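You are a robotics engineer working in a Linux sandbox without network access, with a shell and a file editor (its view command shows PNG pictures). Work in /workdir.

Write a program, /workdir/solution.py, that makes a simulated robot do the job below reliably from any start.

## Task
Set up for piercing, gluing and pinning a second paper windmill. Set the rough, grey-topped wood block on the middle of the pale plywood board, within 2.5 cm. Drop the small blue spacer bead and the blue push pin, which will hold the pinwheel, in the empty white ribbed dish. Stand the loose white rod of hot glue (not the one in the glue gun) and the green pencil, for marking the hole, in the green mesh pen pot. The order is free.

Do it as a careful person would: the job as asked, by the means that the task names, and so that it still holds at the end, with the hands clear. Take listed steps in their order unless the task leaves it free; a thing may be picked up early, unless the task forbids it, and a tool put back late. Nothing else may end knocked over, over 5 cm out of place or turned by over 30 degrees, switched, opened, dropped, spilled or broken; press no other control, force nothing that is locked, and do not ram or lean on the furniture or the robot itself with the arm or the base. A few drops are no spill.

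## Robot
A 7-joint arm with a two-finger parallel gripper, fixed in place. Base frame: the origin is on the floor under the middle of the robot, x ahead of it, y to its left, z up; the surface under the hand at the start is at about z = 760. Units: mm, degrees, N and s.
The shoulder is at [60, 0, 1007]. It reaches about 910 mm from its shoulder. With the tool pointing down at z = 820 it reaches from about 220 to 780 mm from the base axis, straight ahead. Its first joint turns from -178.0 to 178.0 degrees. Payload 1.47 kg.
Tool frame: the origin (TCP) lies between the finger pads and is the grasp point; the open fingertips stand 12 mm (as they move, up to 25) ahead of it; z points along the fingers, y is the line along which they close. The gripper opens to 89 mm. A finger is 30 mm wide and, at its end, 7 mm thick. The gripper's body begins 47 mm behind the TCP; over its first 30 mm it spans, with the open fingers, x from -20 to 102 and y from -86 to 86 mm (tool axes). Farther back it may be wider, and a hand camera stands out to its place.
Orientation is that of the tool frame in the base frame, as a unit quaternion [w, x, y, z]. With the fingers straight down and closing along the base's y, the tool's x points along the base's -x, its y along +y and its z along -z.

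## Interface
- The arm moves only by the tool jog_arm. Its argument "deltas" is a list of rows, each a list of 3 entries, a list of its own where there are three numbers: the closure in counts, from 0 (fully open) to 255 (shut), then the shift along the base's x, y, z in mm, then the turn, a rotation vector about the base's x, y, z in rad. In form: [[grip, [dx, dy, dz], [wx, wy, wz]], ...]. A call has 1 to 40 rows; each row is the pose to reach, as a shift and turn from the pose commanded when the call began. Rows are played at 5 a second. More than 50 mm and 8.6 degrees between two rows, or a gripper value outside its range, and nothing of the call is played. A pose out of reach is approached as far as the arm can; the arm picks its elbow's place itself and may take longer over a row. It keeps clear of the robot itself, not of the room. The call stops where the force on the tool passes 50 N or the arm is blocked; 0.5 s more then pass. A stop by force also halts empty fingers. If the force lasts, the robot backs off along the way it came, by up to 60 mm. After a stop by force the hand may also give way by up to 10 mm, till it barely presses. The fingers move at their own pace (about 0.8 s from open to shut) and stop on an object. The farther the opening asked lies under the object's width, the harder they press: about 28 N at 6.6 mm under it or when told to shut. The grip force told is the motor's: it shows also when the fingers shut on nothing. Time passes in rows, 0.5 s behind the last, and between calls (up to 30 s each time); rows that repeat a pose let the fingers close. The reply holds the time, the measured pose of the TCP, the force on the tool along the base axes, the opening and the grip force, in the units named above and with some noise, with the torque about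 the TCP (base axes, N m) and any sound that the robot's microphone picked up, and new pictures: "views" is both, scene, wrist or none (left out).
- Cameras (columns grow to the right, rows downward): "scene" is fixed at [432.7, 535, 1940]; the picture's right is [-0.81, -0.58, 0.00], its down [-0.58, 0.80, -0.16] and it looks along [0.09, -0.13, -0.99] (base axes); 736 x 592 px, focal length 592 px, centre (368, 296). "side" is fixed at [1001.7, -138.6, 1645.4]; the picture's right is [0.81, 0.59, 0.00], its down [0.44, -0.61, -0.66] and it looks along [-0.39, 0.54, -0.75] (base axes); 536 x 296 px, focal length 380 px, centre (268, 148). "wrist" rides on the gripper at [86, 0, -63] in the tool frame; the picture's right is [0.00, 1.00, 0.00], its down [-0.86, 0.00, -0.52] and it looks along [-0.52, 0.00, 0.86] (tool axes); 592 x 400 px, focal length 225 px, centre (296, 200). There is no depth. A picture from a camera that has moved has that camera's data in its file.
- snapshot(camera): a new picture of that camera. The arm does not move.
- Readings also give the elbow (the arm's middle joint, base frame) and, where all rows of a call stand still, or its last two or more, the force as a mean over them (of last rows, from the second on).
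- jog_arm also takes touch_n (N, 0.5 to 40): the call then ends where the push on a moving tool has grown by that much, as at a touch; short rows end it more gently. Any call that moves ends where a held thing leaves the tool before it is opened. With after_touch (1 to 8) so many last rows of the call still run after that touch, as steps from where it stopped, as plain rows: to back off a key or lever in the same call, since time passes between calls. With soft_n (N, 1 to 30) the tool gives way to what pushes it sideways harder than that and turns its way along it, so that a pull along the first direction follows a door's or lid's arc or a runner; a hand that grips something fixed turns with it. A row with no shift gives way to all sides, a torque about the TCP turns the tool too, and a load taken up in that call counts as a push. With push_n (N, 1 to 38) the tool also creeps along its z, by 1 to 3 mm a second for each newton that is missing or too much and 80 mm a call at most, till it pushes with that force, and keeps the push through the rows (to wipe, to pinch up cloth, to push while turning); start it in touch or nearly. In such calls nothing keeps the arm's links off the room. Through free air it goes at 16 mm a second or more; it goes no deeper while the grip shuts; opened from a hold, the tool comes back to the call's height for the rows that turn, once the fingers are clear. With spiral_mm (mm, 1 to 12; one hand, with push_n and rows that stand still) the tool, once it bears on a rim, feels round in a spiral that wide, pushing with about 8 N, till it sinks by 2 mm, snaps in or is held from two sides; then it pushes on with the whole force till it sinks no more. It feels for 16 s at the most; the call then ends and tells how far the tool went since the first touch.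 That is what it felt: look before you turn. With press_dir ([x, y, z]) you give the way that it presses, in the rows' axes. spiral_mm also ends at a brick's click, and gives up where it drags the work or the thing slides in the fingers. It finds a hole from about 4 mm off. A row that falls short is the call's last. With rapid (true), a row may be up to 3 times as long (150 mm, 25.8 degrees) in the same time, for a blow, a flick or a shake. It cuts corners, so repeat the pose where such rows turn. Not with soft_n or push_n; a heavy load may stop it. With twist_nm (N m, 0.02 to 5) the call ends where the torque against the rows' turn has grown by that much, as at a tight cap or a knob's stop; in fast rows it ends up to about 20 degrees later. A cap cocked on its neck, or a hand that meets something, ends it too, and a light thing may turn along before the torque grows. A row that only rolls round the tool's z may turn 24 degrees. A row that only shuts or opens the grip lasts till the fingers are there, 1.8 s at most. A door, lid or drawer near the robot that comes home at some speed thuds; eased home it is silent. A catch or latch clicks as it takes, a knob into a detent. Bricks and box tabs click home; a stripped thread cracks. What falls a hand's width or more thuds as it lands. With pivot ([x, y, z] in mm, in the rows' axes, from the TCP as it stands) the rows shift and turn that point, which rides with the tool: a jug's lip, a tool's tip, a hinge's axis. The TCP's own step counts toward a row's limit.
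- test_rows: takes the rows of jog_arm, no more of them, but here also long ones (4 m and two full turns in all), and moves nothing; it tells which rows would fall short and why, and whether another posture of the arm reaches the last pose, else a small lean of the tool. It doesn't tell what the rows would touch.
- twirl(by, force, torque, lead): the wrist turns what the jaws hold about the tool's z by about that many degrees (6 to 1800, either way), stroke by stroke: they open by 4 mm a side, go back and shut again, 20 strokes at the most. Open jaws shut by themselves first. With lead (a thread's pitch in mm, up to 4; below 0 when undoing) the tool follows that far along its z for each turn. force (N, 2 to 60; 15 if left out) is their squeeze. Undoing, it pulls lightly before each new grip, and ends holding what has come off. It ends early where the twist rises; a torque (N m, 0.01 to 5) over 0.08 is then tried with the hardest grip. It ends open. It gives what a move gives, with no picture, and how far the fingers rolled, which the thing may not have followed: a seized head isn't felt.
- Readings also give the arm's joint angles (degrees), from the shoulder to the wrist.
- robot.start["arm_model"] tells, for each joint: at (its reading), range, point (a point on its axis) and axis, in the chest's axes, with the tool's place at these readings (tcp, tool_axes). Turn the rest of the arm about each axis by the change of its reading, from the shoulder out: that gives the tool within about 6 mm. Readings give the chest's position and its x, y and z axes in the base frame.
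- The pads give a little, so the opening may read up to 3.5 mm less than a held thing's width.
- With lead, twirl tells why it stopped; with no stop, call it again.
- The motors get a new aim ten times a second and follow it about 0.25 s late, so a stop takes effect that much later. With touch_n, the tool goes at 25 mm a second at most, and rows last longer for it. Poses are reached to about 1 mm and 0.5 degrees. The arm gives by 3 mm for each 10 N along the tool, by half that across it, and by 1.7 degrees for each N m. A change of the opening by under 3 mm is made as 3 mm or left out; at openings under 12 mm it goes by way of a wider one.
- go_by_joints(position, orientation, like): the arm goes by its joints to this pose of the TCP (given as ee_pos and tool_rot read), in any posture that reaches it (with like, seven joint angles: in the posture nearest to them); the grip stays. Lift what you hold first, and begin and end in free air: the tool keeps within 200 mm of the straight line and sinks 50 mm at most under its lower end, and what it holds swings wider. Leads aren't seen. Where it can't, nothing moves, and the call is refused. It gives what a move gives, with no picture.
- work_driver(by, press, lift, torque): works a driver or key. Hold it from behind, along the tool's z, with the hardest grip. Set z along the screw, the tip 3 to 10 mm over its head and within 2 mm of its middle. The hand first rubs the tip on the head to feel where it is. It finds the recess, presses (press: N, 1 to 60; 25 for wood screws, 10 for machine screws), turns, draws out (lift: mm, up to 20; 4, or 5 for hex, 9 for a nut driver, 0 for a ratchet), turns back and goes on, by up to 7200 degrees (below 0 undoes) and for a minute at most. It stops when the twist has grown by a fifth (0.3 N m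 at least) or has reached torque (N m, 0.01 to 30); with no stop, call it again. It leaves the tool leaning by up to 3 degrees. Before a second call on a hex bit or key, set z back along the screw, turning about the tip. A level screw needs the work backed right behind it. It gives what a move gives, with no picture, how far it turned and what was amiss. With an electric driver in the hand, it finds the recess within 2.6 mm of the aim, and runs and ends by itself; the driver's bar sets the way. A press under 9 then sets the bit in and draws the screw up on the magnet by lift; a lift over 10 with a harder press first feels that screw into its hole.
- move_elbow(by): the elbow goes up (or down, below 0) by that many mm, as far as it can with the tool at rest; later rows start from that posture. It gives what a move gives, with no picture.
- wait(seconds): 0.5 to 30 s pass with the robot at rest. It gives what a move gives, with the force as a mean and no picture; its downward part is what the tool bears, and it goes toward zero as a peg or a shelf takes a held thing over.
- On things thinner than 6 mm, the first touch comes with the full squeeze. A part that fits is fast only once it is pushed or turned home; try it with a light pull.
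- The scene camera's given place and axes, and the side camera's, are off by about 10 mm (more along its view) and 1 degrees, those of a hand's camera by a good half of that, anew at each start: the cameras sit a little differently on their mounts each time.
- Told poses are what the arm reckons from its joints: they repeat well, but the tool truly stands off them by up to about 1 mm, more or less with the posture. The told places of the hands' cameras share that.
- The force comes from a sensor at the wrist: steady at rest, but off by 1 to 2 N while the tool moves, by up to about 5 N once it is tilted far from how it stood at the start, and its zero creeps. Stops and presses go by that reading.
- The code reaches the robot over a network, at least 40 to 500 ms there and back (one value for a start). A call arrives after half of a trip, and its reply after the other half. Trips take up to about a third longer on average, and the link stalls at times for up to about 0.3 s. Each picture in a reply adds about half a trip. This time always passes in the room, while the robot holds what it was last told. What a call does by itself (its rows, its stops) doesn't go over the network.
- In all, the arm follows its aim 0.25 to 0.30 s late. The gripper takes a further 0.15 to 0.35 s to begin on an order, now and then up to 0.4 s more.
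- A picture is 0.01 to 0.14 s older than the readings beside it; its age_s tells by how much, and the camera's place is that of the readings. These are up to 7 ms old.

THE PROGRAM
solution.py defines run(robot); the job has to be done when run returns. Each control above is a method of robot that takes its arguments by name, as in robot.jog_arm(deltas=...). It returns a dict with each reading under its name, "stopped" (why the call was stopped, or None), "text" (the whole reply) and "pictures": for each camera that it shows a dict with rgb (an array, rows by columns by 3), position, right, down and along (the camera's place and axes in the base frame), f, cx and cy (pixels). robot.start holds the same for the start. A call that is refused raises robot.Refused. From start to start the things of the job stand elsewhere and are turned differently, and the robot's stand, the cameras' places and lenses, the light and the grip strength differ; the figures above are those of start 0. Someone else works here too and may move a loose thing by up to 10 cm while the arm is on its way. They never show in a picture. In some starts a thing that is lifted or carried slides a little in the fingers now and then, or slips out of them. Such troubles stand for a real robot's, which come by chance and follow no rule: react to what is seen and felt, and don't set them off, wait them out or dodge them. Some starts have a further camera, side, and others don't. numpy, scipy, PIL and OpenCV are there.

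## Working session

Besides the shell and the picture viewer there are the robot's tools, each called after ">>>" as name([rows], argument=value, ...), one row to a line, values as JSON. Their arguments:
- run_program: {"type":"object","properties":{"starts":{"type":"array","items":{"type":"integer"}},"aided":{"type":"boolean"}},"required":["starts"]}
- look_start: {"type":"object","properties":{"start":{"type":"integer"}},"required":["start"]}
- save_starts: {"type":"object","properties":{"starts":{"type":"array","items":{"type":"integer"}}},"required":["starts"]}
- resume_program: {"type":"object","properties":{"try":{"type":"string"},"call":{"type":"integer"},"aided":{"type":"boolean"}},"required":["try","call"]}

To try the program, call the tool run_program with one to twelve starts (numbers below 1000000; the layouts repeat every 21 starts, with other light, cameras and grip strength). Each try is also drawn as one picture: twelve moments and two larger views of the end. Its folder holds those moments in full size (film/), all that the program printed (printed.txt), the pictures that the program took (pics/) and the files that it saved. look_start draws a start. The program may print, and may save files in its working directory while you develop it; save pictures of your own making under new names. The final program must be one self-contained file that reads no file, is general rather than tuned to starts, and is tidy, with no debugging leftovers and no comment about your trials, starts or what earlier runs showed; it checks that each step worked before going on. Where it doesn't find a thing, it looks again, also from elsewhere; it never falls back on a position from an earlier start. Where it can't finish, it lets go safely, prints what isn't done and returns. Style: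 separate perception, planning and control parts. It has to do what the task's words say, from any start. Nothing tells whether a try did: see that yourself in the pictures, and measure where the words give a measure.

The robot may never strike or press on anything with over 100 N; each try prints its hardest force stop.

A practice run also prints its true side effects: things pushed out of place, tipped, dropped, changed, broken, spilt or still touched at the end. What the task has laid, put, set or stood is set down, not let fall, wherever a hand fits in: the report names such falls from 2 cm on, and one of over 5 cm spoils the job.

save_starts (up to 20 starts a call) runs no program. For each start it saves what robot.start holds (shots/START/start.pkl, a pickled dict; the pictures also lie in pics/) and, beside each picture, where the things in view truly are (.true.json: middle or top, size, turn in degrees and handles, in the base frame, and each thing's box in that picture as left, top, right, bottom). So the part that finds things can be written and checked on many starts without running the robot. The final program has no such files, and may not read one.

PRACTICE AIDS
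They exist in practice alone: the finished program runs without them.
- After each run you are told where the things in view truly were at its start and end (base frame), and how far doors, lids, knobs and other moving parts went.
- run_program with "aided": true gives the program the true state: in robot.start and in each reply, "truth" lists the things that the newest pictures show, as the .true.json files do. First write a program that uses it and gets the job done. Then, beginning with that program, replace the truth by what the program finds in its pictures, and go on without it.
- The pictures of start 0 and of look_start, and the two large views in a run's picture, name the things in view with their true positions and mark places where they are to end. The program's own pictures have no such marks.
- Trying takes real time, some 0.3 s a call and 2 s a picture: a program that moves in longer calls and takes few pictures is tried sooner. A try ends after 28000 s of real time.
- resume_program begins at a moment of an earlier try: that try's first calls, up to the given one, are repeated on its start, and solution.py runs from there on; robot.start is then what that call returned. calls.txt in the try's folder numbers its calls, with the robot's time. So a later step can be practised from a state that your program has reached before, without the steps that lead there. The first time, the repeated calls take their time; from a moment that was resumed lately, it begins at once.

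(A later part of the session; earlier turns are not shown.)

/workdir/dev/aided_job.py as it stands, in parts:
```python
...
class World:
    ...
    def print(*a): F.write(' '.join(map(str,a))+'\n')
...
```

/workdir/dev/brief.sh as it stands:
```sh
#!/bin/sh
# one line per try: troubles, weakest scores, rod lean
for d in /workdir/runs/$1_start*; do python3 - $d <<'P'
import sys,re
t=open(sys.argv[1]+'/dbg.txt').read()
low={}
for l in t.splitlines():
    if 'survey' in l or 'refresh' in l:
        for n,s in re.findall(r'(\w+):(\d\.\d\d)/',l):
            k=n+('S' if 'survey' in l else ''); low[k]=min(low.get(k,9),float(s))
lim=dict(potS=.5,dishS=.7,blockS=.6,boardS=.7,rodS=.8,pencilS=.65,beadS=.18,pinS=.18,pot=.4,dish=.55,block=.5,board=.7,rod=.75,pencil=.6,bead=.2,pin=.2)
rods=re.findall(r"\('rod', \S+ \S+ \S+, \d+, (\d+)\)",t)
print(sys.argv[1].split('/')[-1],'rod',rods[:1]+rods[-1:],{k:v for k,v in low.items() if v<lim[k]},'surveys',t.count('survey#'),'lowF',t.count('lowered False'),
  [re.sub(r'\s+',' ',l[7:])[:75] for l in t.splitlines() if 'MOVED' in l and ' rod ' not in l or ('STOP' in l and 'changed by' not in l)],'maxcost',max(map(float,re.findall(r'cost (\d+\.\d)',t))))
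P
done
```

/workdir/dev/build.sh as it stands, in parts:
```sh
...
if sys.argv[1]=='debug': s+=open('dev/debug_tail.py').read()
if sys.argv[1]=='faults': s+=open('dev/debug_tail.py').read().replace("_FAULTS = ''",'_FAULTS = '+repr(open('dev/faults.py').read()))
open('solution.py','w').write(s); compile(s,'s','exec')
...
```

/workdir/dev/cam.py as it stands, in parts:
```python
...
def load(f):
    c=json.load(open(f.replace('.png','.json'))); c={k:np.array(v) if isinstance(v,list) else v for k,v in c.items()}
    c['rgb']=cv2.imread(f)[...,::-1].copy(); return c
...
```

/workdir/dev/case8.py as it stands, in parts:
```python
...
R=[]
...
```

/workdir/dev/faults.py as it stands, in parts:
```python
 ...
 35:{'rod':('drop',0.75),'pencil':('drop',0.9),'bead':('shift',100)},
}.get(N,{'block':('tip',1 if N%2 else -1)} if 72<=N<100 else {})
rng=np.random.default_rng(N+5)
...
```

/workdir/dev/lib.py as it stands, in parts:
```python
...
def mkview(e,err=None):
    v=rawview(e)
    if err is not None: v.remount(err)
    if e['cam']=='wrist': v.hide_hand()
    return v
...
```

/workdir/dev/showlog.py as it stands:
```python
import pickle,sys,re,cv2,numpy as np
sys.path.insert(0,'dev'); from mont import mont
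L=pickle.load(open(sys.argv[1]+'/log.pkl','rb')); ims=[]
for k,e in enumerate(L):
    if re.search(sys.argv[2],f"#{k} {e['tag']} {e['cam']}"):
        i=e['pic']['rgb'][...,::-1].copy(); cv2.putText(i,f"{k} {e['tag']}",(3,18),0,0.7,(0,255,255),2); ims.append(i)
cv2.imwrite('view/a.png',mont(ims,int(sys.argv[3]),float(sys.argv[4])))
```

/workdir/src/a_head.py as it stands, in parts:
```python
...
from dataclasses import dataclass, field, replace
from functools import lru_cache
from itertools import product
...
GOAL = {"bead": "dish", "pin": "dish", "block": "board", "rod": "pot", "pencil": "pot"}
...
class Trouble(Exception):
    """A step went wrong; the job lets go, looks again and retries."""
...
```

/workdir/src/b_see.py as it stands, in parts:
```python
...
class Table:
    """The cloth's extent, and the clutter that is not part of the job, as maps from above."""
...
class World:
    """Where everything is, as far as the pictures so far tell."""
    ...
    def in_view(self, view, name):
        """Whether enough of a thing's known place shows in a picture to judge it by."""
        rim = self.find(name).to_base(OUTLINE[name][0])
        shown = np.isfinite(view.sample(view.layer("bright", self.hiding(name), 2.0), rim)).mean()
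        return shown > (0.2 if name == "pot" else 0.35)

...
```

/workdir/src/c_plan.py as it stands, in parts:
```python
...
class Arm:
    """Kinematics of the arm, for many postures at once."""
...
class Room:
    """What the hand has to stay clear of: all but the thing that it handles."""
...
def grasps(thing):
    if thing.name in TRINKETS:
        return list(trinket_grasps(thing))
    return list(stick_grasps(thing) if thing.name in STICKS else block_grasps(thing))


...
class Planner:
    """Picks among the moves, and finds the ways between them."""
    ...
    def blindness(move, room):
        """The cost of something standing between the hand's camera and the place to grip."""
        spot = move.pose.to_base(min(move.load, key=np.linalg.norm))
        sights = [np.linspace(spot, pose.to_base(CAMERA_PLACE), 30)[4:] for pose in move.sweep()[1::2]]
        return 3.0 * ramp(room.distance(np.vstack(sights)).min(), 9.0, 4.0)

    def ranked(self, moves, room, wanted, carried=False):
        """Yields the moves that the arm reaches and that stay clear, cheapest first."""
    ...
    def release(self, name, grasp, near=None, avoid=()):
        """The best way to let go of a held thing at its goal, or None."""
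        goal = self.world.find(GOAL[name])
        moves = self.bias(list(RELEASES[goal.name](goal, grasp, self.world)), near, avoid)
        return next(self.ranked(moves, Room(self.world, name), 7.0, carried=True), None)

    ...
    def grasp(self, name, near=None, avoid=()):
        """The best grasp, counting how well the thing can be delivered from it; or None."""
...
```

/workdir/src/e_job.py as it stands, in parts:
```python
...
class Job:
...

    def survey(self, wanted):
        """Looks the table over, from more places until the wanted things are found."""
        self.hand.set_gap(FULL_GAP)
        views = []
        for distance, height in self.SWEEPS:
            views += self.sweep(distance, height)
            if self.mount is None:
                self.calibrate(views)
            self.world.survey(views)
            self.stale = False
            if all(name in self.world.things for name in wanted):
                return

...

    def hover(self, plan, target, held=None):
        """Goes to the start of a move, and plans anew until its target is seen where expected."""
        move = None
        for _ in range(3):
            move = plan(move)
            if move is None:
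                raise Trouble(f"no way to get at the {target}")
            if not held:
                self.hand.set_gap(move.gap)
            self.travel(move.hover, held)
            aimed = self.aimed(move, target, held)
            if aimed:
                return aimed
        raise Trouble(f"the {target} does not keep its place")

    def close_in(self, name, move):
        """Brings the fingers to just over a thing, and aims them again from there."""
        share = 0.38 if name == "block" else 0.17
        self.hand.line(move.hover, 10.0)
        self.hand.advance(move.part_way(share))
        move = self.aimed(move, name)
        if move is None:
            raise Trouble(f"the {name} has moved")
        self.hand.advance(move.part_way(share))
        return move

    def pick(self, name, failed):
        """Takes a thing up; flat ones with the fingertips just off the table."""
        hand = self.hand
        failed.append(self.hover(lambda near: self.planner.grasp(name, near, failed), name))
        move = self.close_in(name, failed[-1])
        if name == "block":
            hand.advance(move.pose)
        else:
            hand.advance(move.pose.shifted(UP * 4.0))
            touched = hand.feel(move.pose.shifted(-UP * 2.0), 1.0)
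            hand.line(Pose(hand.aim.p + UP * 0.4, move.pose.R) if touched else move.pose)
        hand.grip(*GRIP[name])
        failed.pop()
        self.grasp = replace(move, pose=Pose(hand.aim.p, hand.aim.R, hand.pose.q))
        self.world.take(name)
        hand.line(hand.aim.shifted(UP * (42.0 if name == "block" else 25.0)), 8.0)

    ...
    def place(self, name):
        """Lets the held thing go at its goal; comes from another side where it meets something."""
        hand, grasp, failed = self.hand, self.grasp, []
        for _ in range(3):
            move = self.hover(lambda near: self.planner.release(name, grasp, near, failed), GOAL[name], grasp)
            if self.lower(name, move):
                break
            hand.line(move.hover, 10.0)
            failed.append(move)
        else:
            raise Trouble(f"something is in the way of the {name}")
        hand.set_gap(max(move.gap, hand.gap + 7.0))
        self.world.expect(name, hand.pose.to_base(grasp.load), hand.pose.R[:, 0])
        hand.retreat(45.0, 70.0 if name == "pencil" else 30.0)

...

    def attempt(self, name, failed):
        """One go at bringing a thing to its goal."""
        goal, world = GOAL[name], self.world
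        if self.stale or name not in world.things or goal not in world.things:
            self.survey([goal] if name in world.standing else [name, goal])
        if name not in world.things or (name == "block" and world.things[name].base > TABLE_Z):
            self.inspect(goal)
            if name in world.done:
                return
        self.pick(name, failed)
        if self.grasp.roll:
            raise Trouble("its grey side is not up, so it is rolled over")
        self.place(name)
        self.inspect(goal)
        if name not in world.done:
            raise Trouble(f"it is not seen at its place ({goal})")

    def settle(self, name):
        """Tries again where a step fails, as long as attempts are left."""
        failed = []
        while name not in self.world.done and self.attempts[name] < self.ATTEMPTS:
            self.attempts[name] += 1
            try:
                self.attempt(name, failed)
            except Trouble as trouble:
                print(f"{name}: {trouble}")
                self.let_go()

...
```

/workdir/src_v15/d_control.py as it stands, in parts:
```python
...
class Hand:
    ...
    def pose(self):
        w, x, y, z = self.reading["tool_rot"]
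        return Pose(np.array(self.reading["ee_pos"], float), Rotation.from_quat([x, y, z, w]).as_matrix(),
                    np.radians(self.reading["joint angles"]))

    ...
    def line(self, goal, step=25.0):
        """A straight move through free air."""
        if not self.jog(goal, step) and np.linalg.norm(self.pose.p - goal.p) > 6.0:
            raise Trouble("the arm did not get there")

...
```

```bash
cd /workdir; python3 - <<'P'
def sub(f,a,b):
    s=open(f).read(); assert s.count(a)==1,(f,a,s.count(a))
    open(f,'w').write(s.replace(a,b))
sub('src/a_head.py','from functools import lru_cache','from functools import lru_cache, partial')
sub('src/e_job.py','''    def hover(self, plan, target, held=None):
        """Goes to the start of a move, and plans anew until its target is seen where expected."""
        move = None
        for _ in range(3):
            move = plan(move)
            if move is None:
                raise Trouble(f"no way to get at the {target}")
''','''    def hover(self, plan, target, tried, held=None):
        """Goes to the start of a move, and plans anew until its target is seen where expected.

        The move joins those tried, so that a repeat comes from another side."""
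        move, avoid = None, list(tried)
        for _ in range(3):
            move = plan(move, avoid)
            if move is None:
                raise Trouble(f"no way to get at the {target}")
            tried[:] = avoid + [move]
''')
sub('src/e_job.py','''        failed.append(self.hover(lambda near: self.planner.grasp(name, near, failed), name))
        move = self.close_in(name, failed[-1])
''','''        move = self.close_in(name, self.hover(partial(self.planner.grasp, name), name, tried))
''')
sub('src/e_job.py','''    def pick(self, name, failed):''','''    def pick(self, name, tried):''')
sub('src/e_job.py','''        failed.pop()
''','''        tried.pop()
''')
sub('src/e_job.py','''        hand, grasp, failed = self.hand, self.grasp, []
        for _ in range(3):
            move = self.hover(lambda near: self.planner.release(name, grasp, near, failed), GOAL[name], grasp)
''','''        hand, grasp, tried = self.hand, self.grasp, []
        for _ in range(3):
            move = self.hover(partial(self.planner.release, name, grasp), GOAL[name], tried, grasp)
''')
sub('src/e_job.py','''            hand.line(move.hover, 10.0)
            failed.append(move)
''','''            hand.line(move.hover, 10.0)
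''')
sub('src/e_job.py','''    def attempt(self, name, failed):''','''    def attempt(self, name, tried):''')
sub('src/e_job.py','''            self.survey([goal] if name in world.standing else [name, goal])''','''            self.survey([goal] if name in world.standing else [name, goal], thorough=len(tried) > 1)''')
sub('src/e_job.py','''        self.pick(name, failed)''','''        self.pick(name, tried)''')
sub('src/e_job.py','''        failed = []
        while''','''        tried = []  # the grasps that came to nothing
        while''')
sub('src/e_job.py','''self.attempt(name, failed)''','''self.attempt(name, tried)''')
sub('src/e_job.py','''    def survey(self, wanted):
        """Looks the table over, from more places until the wanted things are found."""''','''    def survey(self, wanted, thorough=False):
        """Looks the table over, from more places until the wanted things are found, or from all."""''')
sub('src/e_job.py','''            if all(name in self.world.things for name in wanted):''','''            if not thorough and all(name in self.world.things for name in wanted):''')
sub('dev/faults.py',"if 72<=N<100 else","if 72<=N<80 else")
P
awk 'length>120{print FILENAME": "FNR}' src/*.py; dev/build.sh debug; cat > dev/case13.py <<'P'
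import sys; sys.path.insert(0,'dev')
from lib import *
L=pickle.load(open('runs/023_start72/log.pkl','rb'))
G=[e for e in L[:4] if 'calib' not in e['tag']]
views=[mkview(e,L[-1]['mount']) for e in G]; st=pickle.load(open('shots/9/start.pkl','rb')); arm=Arm(st)
w=World(arm.shoulder,Table(views)); w.survey(views); pl=Planner(arm,w)
for k in (4,5): print(k,w.in_view(mkview(L[k],L[k]['mount']),'bead'))
room=Room(w,'bead')
for m,_ in zip(pl.ranked(grasps(w.things['bead']),room,12.),range(14)): print(round(np.degrees(np.arctan2(m.pose.R[1,0],m.pose.R[0,0]))),round(m.cost,1),pl.blindness(m,room))
m=pl.grasp('bead'); print(np.degrees(np.arctan2(m.pose.R[1,0],m.pose.R[0,0])),m.cost)
P
python3 dev/case13.py; cd dev; time python3 perturb.py 2
```

```text
4 True
5 False
42 0.1 3.0
57 0.1 3.0
42 0.8 3.0
57 0.8 3.0
72 0.9 3.0
42 1.1 3.0
57 1.1 3.0
27 1.3 3.0
72 1.4 3.0
87 1.7 3.0
42 1.8 3.0
57 1.8 3.0
72 1.9 3.0
27 2.0 3.0
-92.77086384551059 3.038611216615273
bead 28 [0.3  1.32 3.2 ] none: [] high: []
pin 22 [0.2  0.59 1.2 ] none: [] high: []
block 42 [0.5  3.82 5.8 ] none: [] high: []
rod 42 [4.5 4.8 9.1] none: [] high: []
pencil 42 [1.7  2.26 3.  ] none: [] high: []
real	2m11.066s
user	4m18.532s
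sys	0m0.250s
```

>>> run_program(starts=[72,80,81,82,83,84,85,86,87,88,89,93], aided=true)

```text
start 72: the program ran to its end; ended at 263 s after 162 calls; force stops 0; side effects: none; picture: runs/024_start72/film.png
truly, at the start (base frame, mm): rough wood block middle [359.0, 436.0, 782.0], turned -45.0 degrees; plywood base board middle [437.0, 656.0, 764.0], turned -106.0 degrees; spacer bead middle [365.0, 353.0, 763.0], turned -138.0 degrees; paint dish middle [619.0, 465.0, 783.0], turned -130.0 degrees; hot glue refill middle [488.0, 531.0, 763.0], turned -45.0 degrees; pen pot middle [684.0, 335.0, 809.0], turned 136.0 degrees; wooden windmill stand middle [983.0, 743.0, 782.0], turned -45.0 degrees; pencil middle [566.0, 219.0, 764.0], turned -40.0 degrees
truly, at the end (base frame, mm): rough wood block middle [438.0, 659.0, 791.0], turned -121.0 degrees; plywood base board middle [436.0, 656.0, 764.0], turned -106.0 degrees; spacer bead middle [611.0, 464.0, 771.0], turned -18.0 degrees; paint dish middle [619.0, 465.0, 783.0], turned -130.0 degrees; push pin middle [633.0, 476.0, 773.0], turned -54.0 degrees; hot glue refill middle [680.0, 347.0, 811.0], turned -175.0 degrees; pen pot middle [683.0, 335.0, 809.0], turned 136.0 degrees; wooden windmill stand middle [983.0, 743.0, 782.0], turned -45.0 degrees; pencil middle [700.0, 326.0, 836.0], turned 1.0 degrees; bamboo stick middle [781.0, 449.0, 762.0], turned 48.0 degrees; bamboo stick middle [812.0, 433.0, 762.0], turned 42.0 degrees; bradawl middle [862.0, 301.0, 769.0], turned 133.0 degrees; glue gun switch middle [1028.0, 223.0, 862.0], slid to 0.0 (shut 0.0, open 8.0); hot glue gun middle [1004.0, 220.0, 810.0], turned -173.0 degrees; glue gun trigger middle [1010.0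, 221.0, 799.0], slid to -0.0 (shut 0.0, open 12.0)
truly, parts that move: chequered pinwheel hub turns from 0 (shut) to 360 (open) degrees: 0 at the start, 0 to 0 on the way, 0 at the end; glue gun switch slides from 0 (shut) to 8 (open) mm: 0 at the start, 0 to 0 on the way, 0 at the end; glue gun trigger slides from 0 (shut) to 12 (open) mm: -0 at the start, -0 to -0 on the way, -0 at the end
Done: block on the board, bead and pin in the dish, rod and pencil in the pot.

start 80: the program ran to its end; ended at 296 s after 163 calls; force stops 0; side effects: none; picture: runs/024_start80/film.png
truly, at the start (base frame, mm): rough wood block middle [375.0, 547.0, 782.0], turned -45.0 degrees; plywood base board middle [226.0, 660.0, 764.0], turned 175.0 degrees; spacer bead middle [174.0, 486.0, 763.0], turned 97.0 degrees; paint dish middle [607.0, 111.0, 783.0], turned -61.0 degrees; push pin middle [430.0, 331.0, 764.0], turned -45.0 degrees; hot glue refill middle [453.0, 495.0, 763.0], turned -45.0 degrees; pen pot middle [721.0, 40.0, 809.0], turned -68.0 degrees; wooden windmill stand middle [948.0, 707.0, 782.0], turned -45.0 degrees; pencil middle [588.0, 393.0, 764.0], turned 94.0 degrees
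truly, at the end (base frame, mm): rough wood block middle [230.0, 660.0, 791.0], turned -5.0 degrees; plywood base board middle [226.0, 660.0, 764.0], turned 175.0 degrees; spacer bead middle [610.0, 123.0, 771.0], turned 156.0 degrees; paint dish middle [607.0, 111.0, 783.0], turned -61.0 degrees; push pin middle [607.0, 115.0, 772.0], turned -73.0 degrees; hot glue refill middle [722.0, 29.0, 811.0], turned -1.0 degrees; pen pot middle [720.0, 40.0, 809.0], turned -68.0 degrees; wooden windmill stand middle [948.0, 707.0, 782.0], turned -45.0 degrees; pencil middle [736.0, 40.0, 835.0], turned 158.0 degrees; bradawl middle [827.0, 265.0, 769.0], turned 133.0 degrees; glue gun switch middle [993.0, 188.0, 862.0], slid to 0.0 (shut 0.0, open 8.0); hot glue gun middle [968.0, 185.0, 810.0], turned -173.0 degrees; glue gun trigger middle [975.0, 185.0, 799.0], slid to -0.0 (shut 0.0, open 12.0); bamboo stick middle [776.0, 397.0, 762.0], turned 42.0 degrees; bamboo stick middle [746.0, 414.0, 762.0], turned 48.0 degrees
truly, parts that move: glue gun trigger slides from 0 (shut) to 12 (open) mm: -0 at the start, -0 to -0 on the way, -0 at the end; glue gun switch slides from 0 (shut) to 8 (open) mm: 0 at the start, 0 to 0 on the way, 0 at the end; chequered pinwheel hub turns from 0 (shut) to 360 (open) degrees: 0 at the start, 0 to 0 on the way, 0 at the end
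Done: block on the board, bead and pin in the dish, rod and pencil in the pot.

start 81: the program ran to its end; ended at 320 s after 185 calls; force stops 0; side effects: none; picture: runs/024_start81/film.png
truly, at the start (base frame, mm): rough wood block middle [150.0, 735.0, 782.0], turned -45.0 degrees; plywood base board middle [258.0, 503.0, 764.0], turned 64.0 degrees; paint dish middle [516.0, 194.0, 783.0], turned -60.0 degrees; hot glue refill middle [417.0, 530.0, 763.0], turned -45.0 degrees; pen pot middle [704.0, 137.0, 809.0], turned 177.0 degrees; wooden windmill stand middle [912.0, 743.0, 782.0], turned -45.0 degrees; pencil middle [520.0, 540.0, 764.0], turned -162.0 degrees
truly, at the end (base frame, mm): rough wood block middle [260.0, 503.0, 791.0], turned -116.0 degrees; plywood base board middle [258.0, 503.0, 764.0], turned 64.0 degrees; spacer bead middle [526.0, 199.0, 771.0], turned -46.0 degrees; paint dish middle [516.0, 194.0, 783.0], turned -60.0 degrees; push pin middle [512.0, 202.0, 772.0], turned 147.0 degrees; hot glue refill middle [703.0, 149.0, 811.0], turned 178.0 degrees; pen pot middle [703.0, 137.0, 809.0], turned 177.0 degrees; wooden windmill stand middle [912.0, 743.0, 782.0], turned -45.0 degrees; pencil middle [720.0, 142.0, 836.0], turned 41.0 degrees; bradawl middle [791.0, 301.0, 769.0], turned 133.0 degrees; hot glue gun middle [933.0, 220.0, 810.0], turned -173.0 degrees; glue gun trigger middle [939.0, 221.0, 799.0], slid to -0.0 (shut 0.0, open 12.0); bamboo stick middle [741.0, 433.0, 762.0], turned 42.0 degrees; bamboo stick middle [710.0, 449.0, 762.0], turned 48.0 degrees
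truly, parts that move: glue gun trigger slides from 0 (shut) to 12 (open) mm: -0 at the start, -0 to -0 on the way, -0 at the end; chequered pinwheel hub turns from 0 (shut) to 360 (open) degrees: 0 at the start, 0 to 0 on the way, 0 at the end; glue gun switch slides from 0 (shut) to 8 (open) mm: 0 at the start, 0 to 0 on the way, 0 at the end
block: it slipped out of the fingers
Done: block on the board, bead and pin in the dish, rod and pencil in the pot.

start 82: the program ran to its end; ended at 330 s after 183 calls; force stops 0; side effects: none; picture: runs/024_start82/film.png
truly, at the start (base frame, mm): rough wood block middle [254.0, 491.0, 782.0], turned -45.0 degrees; plywood base board middle [578.0, 408.0, 764.0], turned 138.0 degrees; paint dish middle [498.0, 263.0, 783.0], turned 168.0 degrees; hot glue refill middle [488.0, 531.0, 763.0], turned -45.0 degrees; pen pot middle [790.0, 58.0, 809.0], turned -145.0 degrees; wooden windmill stand middle [983.0, 743.0, 782.0], turned -45.0 degrees; pencil middle [720.0, 298.0, 764.0], turned -144.0 degrees
truly, at the end (base frame, mm): rough wood block middle [575.0, 406.0, 791.0], turned -42.0 degrees; plywood base board middle [578.0, 408.0, 764.0], turned 138.0 degrees; paint dish middle [498.0, 263.0, 783.0], turned 168.0 degrees; hot glue refill middle [798.0, 48.0, 811.0], turned 21.0 degrees; pen pot middle [790.0, 58.0, 809.0], turned -145.0 degrees; wooden windmill stand middle [983.0, 743.0, 782.0], turned -45.0 degrees; pencil middle [805.0, 64.0, 836.0], turned 20.0 degrees; hot glue gun middle [1004.0, 220.0, 810.0], turned -173.0 degrees; bradawl middle [862.0, 301.0, 769.0], turned 133.0 degrees; glue gun trigger middle [1010.0, 221.0, 799.0], slid to -0.0 (shut 0.0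, open 12.0); bamboo stick middle [812.0, 433.0, 762.0], turned 42.0 degrees
truly, parts that move: glue gun trigger slides from 0 (shut) to 12 (open) mm: -0 at the start, -0 to -0 on the way, -0 at the end; glue gun switch slides from 0 (shut) to 8 (open) mm: 0 at the start, 0 to 0 on the way, 0 at the end
pencil: the pencil is not where it was
Done: block on the board, bead and pin in the dish, rod and pencil in the pot.

start 83: the program ran to its end; ended at 366 s after 204 calls; force stops 0; side effects: none; picture: runs/024_start83/film.png
truly, at the start (base frame, mm): rough wood block middle [182.0, 406.0, 782.0], turned -45.0 degrees; plywood base board middle [296.0, 479.0, 764.0], turned 45.0 degrees; spacer bead middle [500.0, 138.0, 763.0], turned 80.0 degrees; paint dish middle [463.0, 247.0, 783.0], turned 136.0 degrees; hot glue refill middle [417.0, 460.0, 763.0], turned -45.0 degrees; pen pot middle [698.0, 152.0, 809.0], turned 113.0 degrees; wooden windmill stand middle [912.0, 672.0, 782.0], turned -45.0 degrees; pencil middle [556.0, 296.0, 764.0], turned 142.0 degrees
truly, at the end (base frame, mm): rough wood block middle [182.0, 406.0, 782.0], turned -45.0 degrees; plywood base board middle [296.0, 479.0, 764.0], turned 45.0 degrees; spacer bead middle [472.0, 250.0, 771.0], turned 95.0 degrees; paint dish middle [463.0, 247.0, 783.0], turned 136.0 degrees; push pin middle [459.0, 253.0, 773.0], turned -72.0 degrees; hot glue refill middle [694.0, 164.0, 811.0], turned -177.0 degrees; pen pot middle [698.0, 152.0, 809.0], turned 113.0 degrees; wooden windmill stand middle [912.0, 672.0, 782.0], turned -45.0 degrees; pencil middle [709.0, 165.0, 836.0], turned 65.0 degrees; bradawl middle [791.0, 230.0, 769.0], turned 133.0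 degrees; bamboo stick middle [741.0, 362.0, 762.0], turned 42.0 degrees; bamboo stick middle [711.0, 378.0, 762.0], turned 48.0 degrees; hot glue gun middle [933.0, 149.0, 810.0], turned -173.0 degrees; glue gun trigger middle [940.0, 150.0, 799.0], slid to -0.0 (shut 0.0, open 12.0)
truly, parts that move: glue gun trigger slides from 0 (shut) to 12 (open) mm: -0 at the start, -0 to -0 on the way, -0 at the end; chequered pinwheel hub turns from 0 (shut) to 360 (open) degrees: 0 at the start, 0 to 0 on the way, 0 at the end; glue gun switch slides from 0 (shut) to 8 (open) mm: 0 at the start, 0 to 0 on the way, 0 at the end
block: no way to get at the block
block: no way to get at the block
block: no way to get at the block
block: no way to get at the block
block: no way to get at the block
block: no way to get at the block
block: no way to get at the block
block: no way to get at the block
Not done: the block was not seen at its place (board).

start 84: the program ran to its end; ended at 307 s after 201 calls; force stops 0; side effects: none; picture: runs/024_start84/film.png
truly, at the start (base frame, mm): rough wood block middle [252.0, 466.0, 782.0], turned -45.0 degrees; plywood base board middle [417.0, 625.0, 764.0], turned -87.0 degrees; spacer bead middle [343.0, 492.0, 763.0], turned -55.0 degrees; paint dish middle [565.0, 472.0, 783.0], turned -87.0 degrees; push pin middle [430.0, 331.0, 764.0], turned -45.0 degrees; hot glue refill middle [452.0, 495.0, 763.0], turned -45.0 degrees; pen pot middle [612.0, 130.0, 809.0], turned -156.0 degrees; wooden windmill stand middle [947.0, 707.0, 782.0], turned -45.0 degrees; pencil middle [670.0, 200.0, 764.0], turned 141.0 degrees
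truly, at the end (base frame, mm): rough wood block middle [416.0, 624.0, 791.0], turned -86.0 degrees; plywood base board middle [417.0, 625.0, 764.0], turned -87.0 degrees; paint dish middle [565.0, 472.0, 783.0], turned -87.0 degrees; push pin middle [581.0, 475.0, 772.0], turned -52.0 degrees; hot glue refill middle [611.0, 117.0, 811.0], turned -16.0 degrees; pen pot middle [612.0, 130.0, 809.0], turned -156.0 degrees; wooden windmill stand middle [947.0, 707.0, 782.0], turned -45.0 degrees; pencil middle [604.0, 143.0, 835.0], turned -42.0 degrees; bradawl middle [827.0, 266.0, 769.0], turned 133.0 degrees; bamboo stick middle [746.0, 414.0, 762.0], turned 48.0 degrees; bamboo stick middle [776.0, 398.0, 762.0], turned 42.0 degrees; hot glue gun middle [968.0, 185.0, 810.0], turned -173.0 degrees
truly, parts that move: chequered pinwheel hub turns from 0 (shut) to 360 (open) degrees: 0 at the start, 0 to 0 on the way, 0 at the end; glue gun trigger slides from 0 (shut) to 12 (open) mm: -0 at the start, -0 to -0 on the way, -0 at the end
pencil: it slipped out of the fingers
Done: block on the board, bead and pin in the dish, rod and pencil in the pot.

start 85: the program ran to its end; ended at 266 s after 161 calls; force stops 0; side effects: none; picture: runs/024_start85/film.png
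truly, at the start (base frame, mm): rough wood block middle [178.0, 663.0, 782.0], turned -45.0 degrees; plywood base board middle [404.0, 609.0, 764.0], turned -27.0 degrees; paint dish middle [585.0, 429.0, 783.0], turned 177.0 degrees; push pin middle [430.0, 331.0, 764.0], turned -45.0 degrees; hot glue refill middle [453.0, 495.0, 763.0], turned -45.0 degrees; pen pot middle [735.0, 98.0, 809.0], turned -69.0 degrees; wooden windmill stand middle [948.0, 707.0, 782.0], turned -45.0 degrees; pencil middle [644.0, 194.0, 764.0], turned 57.0 degrees
truly, at the end (base frame, mm): rough wood block middle [404.0, 608.0, 791.0], turned -27.0 degrees; plywood base board middle [404.0, 609.0, 764.0], turned -27.0 degrees; spacer bead middle [589.0, 435.0, 771.0], turned -53.0 degrees; paint dish middle [585.0, 429.0, 783.0], turned 178.0 degrees; hot glue refill middle [735.0, 99.0, 803.0], turned 164.0 degrees; pen pot middle [734.0, 99.0, 809.0], turned -69.0 degrees; wooden windmill stand middle [948.0, 707.0, 782.0], turned -45.0 degrees; pencil middle [741.0, 85.0, 835.0], turned 130.0 degrees; bradawl middle [827.0, 265.0, 769.0], turned 133.0 degrees; hot glue gun middle [968.0, 185.0, 810.0], turned -173.0 degrees; glue gun trigger middle [975.0, 185.0, 799.0], slid to -0.0 (shut 0.0, open 12.0); bamboo stick middle [776.0, 397.0, 762.0], turned 42.0 degrees; bamboo stick middle [746.0, 414.0, 762.0], turned 48.0 degrees
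truly, parts that move: chequered pinwheel hub turns from 0 (shut) to 360 (open) degrees: 0 at the start, 0 to 0 on the way, 0 at the end; glue gun trigger slides from 0 (shut) to 12 (open) mm: -0 at the start, -0 to -0 on the way, -0 at the end; glue gun switch slides from 0 (shut) to 8 (open) mm: 0 at the start, 0 to 0 on the way, 0 at the end
Done: block on the board, bead and pin in the dish, rod and pencil in the pot.

start 86: the program ran to its end; ended at 291 s after 181 calls; force stops 0; side effects: none; picture: runs/024_start86/film.png
truly, at the start (base frame, mm): rough wood block middle [140.0, 675.0, 782.0], turned -45.0 degrees; plywood base board middle [499.0, 648.0, 764.0], turned -167.0 degrees; paint dish middle [585.0, 301.0, 783.0], turned 41.0 degrees; hot glue refill middle [523.0, 495.0, 763.0], turned -45.0 degrees; pen pot middle [759.0, 64.0, 809.0], turned 12.0 degrees; wooden windmill stand middle [1027.0, 718.0, 782.0], turned 41.0 degrees; pencil middle [596.0, 477.0, 764.0], turned 61.0 degrees
truly, at the end (base frame, mm): rough wood block middle [499.0, 647.0, 791.0], turned 44.0 degrees; plywood base board middle [499.0, 648.0, 764.0], turned -167.0 degrees; paint dish middle [585.0, 301.0, 783.0], turned 41.0 degrees; push pin middle [600.0, 307.0, 773.0], turned -71.0 degrees; hot glue refill middle [763.0, 75.0, 811.0], turned 158.0 degrees; pen pot middle [759.0, 64.0, 809.0], turned 12.0 degrees; wooden windmill stand middle [1027.0, 718.0, 782.0], turned 41.0 degrees; pencil middle [773.0, 57.0, 835.0], turned 163.0 degrees; bradawl middle [897.0, 265.0, 769.0], turned 133.0 degrees; hot glue gun middle [1039.0, 185.0, 810.0], turned -173.0 degrees; glue gun trigger middle [1046.0, 185.0, 799.0], slid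 to -0.0 (shut 0.0, open 12.0); bamboo stick middle [847.0, 397.0, 762.0], turned 42.0 degrees; bamboo stick middle [817.0, 414.0, 762.0], turned 48.0 degrees
truly, parts that move: chequered pinwheel hub turns from 0 (shut) to 360 (open) degrees: 0 at the start, 0 to 0 on the way, 0 at the end; glue gun trigger slides from 0 (shut) to 12 (open) mm: -0 at the start, -0 to -0 on the way, -0 at the end; glue gun switch slides from 0 (shut) to 8 (open) mm: 0 at the start, 0 to 0 on the way, 0 at the end
block: the block is not where it was
Done: block on the board, bead and pin in the dish, rod and pencil in the pot.

start 87: the program ran to its end; ended at 256 s after 160 calls; force stops 0; side effects: none; picture: runs/024_start87/film.png
truly, at the start (base frame, mm): rough wood block middle [213.0, 765.0, 782.0], turned -45.0 degrees; plywood base board middle [338.0, 606.0, 764.0], turned -125.0 degrees; spacer bead middle [540.0, 429.0, 763.0], turned 27.0 degrees; paint dish middle [498.0, 296.0, 783.0], turned -33.0 degrees; push pin middle [395.0, 367.0, 764.0], turned -45.0 degrees; hot glue refill middle [417.0, 530.0, 763.0], turned -45.0 degrees; pen pot middle [595.0, 171.0, 809.0], turned -6.0 degrees; wooden windmill stand middle [912.0, 743.0, 782.0], turned -45.0 degrees; pencil middle [302.0, 396.0, 764.0], turned 14.0 degrees
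truly, at the end (base frame, mm): rough wood block middle [341.0, 606.0, 791.0], turned -125.0 degrees; plywood base board middle [338.0, 606.0, 764.0], turned -125.0 degrees; spacer bead middle [505.0, 302.0, 771.0], turned 6.0 degrees; paint dish middle [498.0, 296.0, 783.0], turned -33.0 degrees; push pin middle [498.0, 301.0, 774.0], turned -55.0 degrees; hot glue refill middle [585.0, 178.0, 811.0], turned -137.0 degrees; pen pot middle [595.0, 171.0, 809.0], turned -6.0 degrees; wooden windmill stand middle [912.0, 743.0, 782.0], turned -45.0 degrees; pencil middle [599.0, 187.0, 835.0], turned -83.0 degrees; bradawl middle [791.0, 301.0, 769.0], turned 133.0 degrees; bamboo stick middle [710.0, 449.0, 762.0], turned 48.0 degrees; bamboo stick middle [741.0, 433.0, 762.0], turned 42.0 degrees; hot glue gun middle [933.0, 220.0, 810.0], turned -173.0 degrees
truly, parts that move: chequered pinwheel hub turns from 0 (shut) to 360 (open) degrees: 0 at the start, 0 to 0 on the way, 0 at the end
Done: block on the board, bead and pin in the dish, rod and pencil in the pot.

start 88: the program ran to its end; ended at 258 s after 163 calls; force stops 0; side effects: none; picture: runs/024_start88/film.png
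truly, at the start (base frame, mm): rough wood block middle [10.0, 674.0, 782.0], turned -45.0 degrees; plywood base board middle [233.0, 624.0, 764.0], turned -135.0 degrees; paint dish middle [627.0, 233.0, 783.0], turned 111.0 degrees; push pin middle [395.0, 296.0, 764.0], turned -45.0 degrees; hot glue refill middle [417.0, 460.0, 763.0], turned -45.0 degrees; pen pot middle [723.0, 98.0, 809.0], turned 156.0 degrees; wooden windmill stand middle [912.0, 672.0, 782.0], turned -45.0 degrees; pencil middle [503.0, 388.0, 764.0], turned 107.0 degrees
truly, at the end (base frame, mm): rough wood block middle [228.0, 625.0, 791.0], turned -135.0 degrees; plywood base board middle [233.0, 624.0, 764.0], turned -135.0 degrees; spacer bead middle [636.0, 229.0, 771.0], turned -76.0 degrees; paint dish middle [627.0, 233.0, 783.0], turned 111.0 degrees; push pin middle [626.0, 231.0, 772.0], turned -28.0 degrees; hot glue refill middle [724.0, 109.0, 810.0], turned 157.0 degrees; pen pot middle [723.0, 98.0, 809.0], turned 156.0 degrees; wooden windmill stand middle [912.0, 672.0, 782.0], turned -45.0 degrees; pencil middle [720.0, 79.0, 836.0], turned 119.0 degrees; bradawl middle [791.0, 230.0, 769.0], turned 133.0 degrees; hot glue gun middle [933.0, 150.0, 810.0], turned -173.0 degrees; glue gun trigger middle [940.0, 150.0, 799.0], slid to -0.0 (shut 0.0, open 12.0); bamboo stick middle [741.0, 362.0, 762.0], turned 42.0 degrees; bamboo stick middle [710.0, 379.0, 762.0], turned 48.0 degrees
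truly, parts that move: glue gun trigger slides from 0 (shut) to 12 (open) mm: -0 at the start, -0 to -0 on the way, -0 at the end; chequered pinwheel hub turns from 0 (shut) to 360 (open) degrees: 0 at the start, 0 to 0 on the way, 0 at the end; glue gun switch slides from 0 (shut) to 8 (open) mm: 0 at the start, 0 to 0 on the way, 0 at the end
Done: block on the board, bead and pin in the dish, rod and pencil in the pot.

start 89: the program ran to its end; ended at 270 s after 158 calls; force stops 0; side effects: none; picture: runs/024_start89/film.png
truly, at the start (base frame, mm): rough wood block middle [157.0, 552.0, 782.0], turned -45.0 degrees; plywood base board middle [274.0, 438.0, 764.0], turned -58.0 degrees; paint dish middle [495.0, 211.0, 783.0], turned 123.0 degrees; hot glue refill middle [488.0, 460.0, 763.0], turned -45.0 degrees; pen pot middle [716.0, 141.0, 809.0], turned 61.0 degrees; wooden windmill stand middle [983.0, 672.0, 782.0], turned -45.0 degrees; pencil middle [723.0, 480.0, 764.0], turned -157.0 degrees
truly, at the end (base frame, mm): rough wood block middle [272.0, 438.0, 791.0], turned -58.0 degrees; plywood base board middle [274.0, 438.0, 764.0], turned -58.0 degrees; spacer bead middle [502.0, 217.0, 771.0], turned 105.0 degrees; paint dish middle [495.0, 211.0, 783.0], turned 123.0 degrees; push pin middle [494.0, 208.0, 773.0], turned -33.0 degrees; hot glue refill middle [722.0, 129.0, 811.0], turned 26.0 degrees; pen pot middle [716.0, 141.0, 809.0], turned 61.0 degrees; wooden windmill stand middle [983.0, 672.0, 782.0], turned -45.0 degrees; pencil middle [733.0, 142.0, 836.0], turned -18.0 degrees; bradawl middle [862.0, 230.0, 769.0], turned 133.0 degrees; bamboo stick middle [812.0, 362.0, 762.0], turned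 42.0 degrees; bamboo stick middle [781.0, 378.0, 762.0], turned 48.0 degrees; hot glue gun middle [1004.0, 149.0, 810.0], turned -173.0 degrees
truly, parts that move: chequered pinwheel hub turns from 0 (shut) to 360 (open) degrees: 0 at the start, 0 to 0 on the way, 0 at the end; glue gun switch slides from 0 (shut) to 8 (open) mm: 0 at the start, 0 to 0 on the way, 0 at the end; glue gun trigger slides from 0 (shut) to 12 (open) mm: -0 at the start, -0 to -0 on the way, -0 at the end
Done: block on the board, bead and pin in the dish, rod and pencil in the pot.

start 93: the program ran to its end; ended at 322 s after 196 calls; force stops 0; side effects: none; picture: runs/024_start93/film.png
truly, at the start (base frame, mm): rough wood block middle [359.0, 436.0, 782.0], turned -45.0 degrees; plywood base board middle [437.0, 656.0, 764.0], turned -106.0 degrees; spacer bead middle [365.0, 353.0, 763.0], turned -138.0 degrees; paint dish middle [619.0, 465.0, 783.0], turned -130.0 degrees; push pin middle [466.0, 367.0, 764.0], turned -45.0 degrees; hot glue refill middle [488.0, 531.0, 763.0], turned -45.0 degrees; pen pot middle [684.0, 335.0, 809.0], turned 136.0 degrees; wooden windmill stand middle [983.0, 743.0, 782.0], turned -45.0 degrees; pencil middle [566.0, 219.0, 764.0], turned -40.0 degrees
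truly, at the end (base frame, mm): rough wood block middle [438.0, 650.0, 791.0], turned -106.0 degrees; plywood base board middle [437.0, 656.0, 764.0], turned -106.0 degrees; spacer bead middle [608.0, 467.0, 771.0], turned -24.0 degrees; paint dish middle [619.0, 465.0, 783.0], turned -130.0 degrees; push pin middle [633.0, 476.0, 773.0], turned -52.0 degrees; hot glue refill middle [679.0, 348.0, 811.0], turned -177.0 degrees; pen pot middle [683.0, 335.0, 809.0], turned 136.0 degrees; wooden windmill stand middle [983.0, 743.0, 782.0], turned -45.0 degrees; pencil middle [700.0, 328.0, 836.0], turned 1.0 degrees; bamboo stick middle [781.0, 449.0, 762.0], turned 48.0 degrees; bamboo stick middle [812.0, 433.0, 762.0], turned 42.0 degrees; bradawl middle [862.0, 301.0, 769.0], turned 133.0 degrees; glue gun switch middle [1028.0, 223.0, 862.0], slid to 0.0 (shut 0.0, open 8.0); hot glue gun middle [1004.0, 220.0, 810.0], turned -173.0 degrees; glue gun trigger middle [1010.0, 221.0, 799.0], slid to -0.0 (shut 0.0, open 12.0)
truly, parts that move: chequered pinwheel hub turns from 0 (shut) to 360 (open) degrees: 0 at the start, 0 to 0 on the way, 0 at the end; glue gun switch slides from 0 (shut) to 8 (open) mm: 0 at the start, 0 to 0 on the way, 0 at the end; glue gun trigger slides from 0 (shut) to 12 (open) mm: -0 at the start, -0 to -0 on the way, -0 at the end
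pencil: it slipped out of the fingers
Done: block on the board, bead and pin in the dish, rod and pencil in the pot.
```

```bash
cd /workdir; dev/brief.sh 024; grep -n "survey\|GRASP\|PRINT" runs/024_start83/dbg.txt | head -14 | cut -c1-200; grep -A22 "GRASP rod" runs/024_start85/dbg.txt | cut -c1-200; python3 dev/showlog.py runs/024_start83 '^#(0|1|2|3) ' 2 1.0
```

```text
024_start72 rod ['25', '25'] {} surveys 1 lowF 0 [] maxcost 4.4
024_start80 rod ['25', '25'] {} surveys 1 lowF 0 [] maxcost 4.6
024_start81 rod ['24', '24'] {} surveys 2 lowF 0 [' STOP the held thing left the tool; the commanded pose is now the measured ', ' MOVED block [150.0, 735.0, 782.0] [204.0, 636.0, 782.0] tilt 0'] maxcost 4.6
024_start82 rod ['25', '25'] {} surveys 2 lowF 0 [' MOVED pencil [720.0, 298.0, 764.0] [761.0, 345.0, 764.0] tilt 0'] maxcost 4.5
024_start83 rod ['24', '24'] {} surveys 9 lowF 0 [] maxcost 5.0
024_start84 rod ['25', '25'] {'boardS': 0.58} surveys 3 lowF 0 [' STOP the held thing left the tool; the commanded pose is now the measured ', ' MOVED pencil [670.0, 200.0, 764.0] [651.0, 161.0, 764.0] tilt 72'] maxcost 12.5
024_start85 rod ['43', '43'] {} surveys 1 lowF 0 [] maxcost 4.7
024_start86 rod ['25', '25'] {} surveys 2 lowF 0 [' MOVED block [140.0, 675.0, 782.0] [143.0, 605.0, 782.0] tilt 0'] maxcost 4.3
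024_start87 rod ['25', '25'] {} surveys 1 lowF 0 [] maxcost 5.2
024_start88 rod ['26', '26'] {} surveys 1 lowF 0 [] maxcost 4.8
024_start89 rod ['24', '24'] {'pencilS': 0.48, 'pinS': 0.15} surveys 1 lowF 0 [] maxcost 4.4
024_start93 rod ['24', '24'] {'blockS': 0.58, 'pencil': 0.45} surveys 2 lowF 0 [' STOP stopped in row 4: the held thing left the tool; the commanded pose is', ' MOVED pencil [566.0, 219.0, 764.0] [569.0, 217.0, 764.0] tilt 0'] maxcost 4.4
1:  19.2 survey#3 3 pot:0.63/1.0/3 dish:0.98/1.0/2 block:0.70/0.7/809 board:1.00/1.0/2 rod:1.00/1.0/3 pencil:0.96/1.0/6 bead:0.28/1.0/3 pin:0.22/1.0 5s
2:  19.2 GRASP bead [502.1, 139.8, 784.8] az 15 tilt 0 gap 30.0 cost 0.2 0.7s
14:  63.2 GRASP pin [392.6, 295.6, 784.8] az 3 tilt 0 gap 30.0 cost 5.0 0.7s
26: 103.2 GRASP block None 0.4s
27: 103.2 PRINT block: no way to get at the block
28: 118.2 survey#14 3 pot:0.63/1.0/3 dish:0.99/1.0/2 block:0.72/0.8/807 board:1.00/1.0/2 rod:1.00/1.0/4 pencil:0.96/1.0/7 6s
29: 118.2 GRASP block None 0.4s
30: 118.2 PRINT block: no way to get at the block
31: 135.4 survey#17 3 pot:0.64/1.0/3 dish:0.98/1.0/2 block:0.72/0.7/807 board:1.00/1.0/2 rod:1.00/1.0/4 pencil:0.95/1.0/6 5s
32: 135.4 GRASP block None 0.4s
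33: 135.4 PRINT block: no way to get at the block
34: 151.7 survey#20 3 pot:0.63/1.0/3 dish:0.98/1.0/2 block:0.72/0.7/807 board:1.00/1.0/2 rod:1.00/1.0/3 pencil:0.96/1.0/7 5s
35: 151.7 GRASP block None 0.4s
36: 151.7 PRINT block: no way to get at the block
 146.5 GRASP rod [423.1, 467.3, 789.1] az 45 tilt 30 gap 26.0 cost 4.7 3.8s
 154.1   refresh#17 rod:1.00/1.0/1
 154.1   hover rod [423.9, 467.3, 789.1] az 45 tilt 30 gap 26.0 cost 4.7
 159.4   refresh#18 rod:1.00/1.0/2
 164.2   STOP stopped in row 6: the force on the tool changed by as much as was aske [423.2, 466.4, 789.1]
 168.4   picked gap 6.8 z 789.5
 177.4   inhand rod [0.7, -2.0, -0.8] tilt 20 gap 6.8
 177.4   refresh#19 pot:0.71/0.5/2
 177.4   hover pot [733.6, 93.3, 863.9] az -100 tilt 40 gap 15.0 cost 4.1
 189.0   STOP stopped in row 22: the force on the tool changed by as much as was ask [733.9, 93.6, 858.6]
 190.2   lowered True [0.3, 0.3, -5.3] [0.0, 0.1, -0.1] gap 6.8
 200.2   refresh#20 pot:0.94/1.0/1
 200.2 inspect#20 pot ['bead', 'block', 'pin', 'rod']  [('rod', [-0.6, 0.9, 0.1], 42, 43)] 
 200.2 GRASP pencil [625.8, 170.4, 789.1] az 56 tilt 30 gap 26.0 cost 3.3 2.6s
 208.7   refresh#21 pencil:0.96/1.0/5
 208.7   hover pencil [626.4, 169.4, 789.1] az 57 tilt 30 gap 26.0 cost 3.3
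 214.0   refresh#22 pencil:0.64/1.0/7
 218.7   STOP stopped in row 6: the force on the tool changed by as much as was aske [627.2, 170.3, 789.0]
 223.0   picked gap 7.5 z 789.4
 229.9   inhand pencil [-4.9, 0.8, -2.8] tilt 64 gap 7.5
 229.9   refresh#23 pot:0.76/0.5/1
 229.9   hover pot [726.3, 88.3, 884.3] az 120 tilt 34 gap 15.0 cost 2.7
 241.9   STOP stopped in row 22: the force on the tool changed by as much as was ask [725.7, 88.3, 878.5]
```

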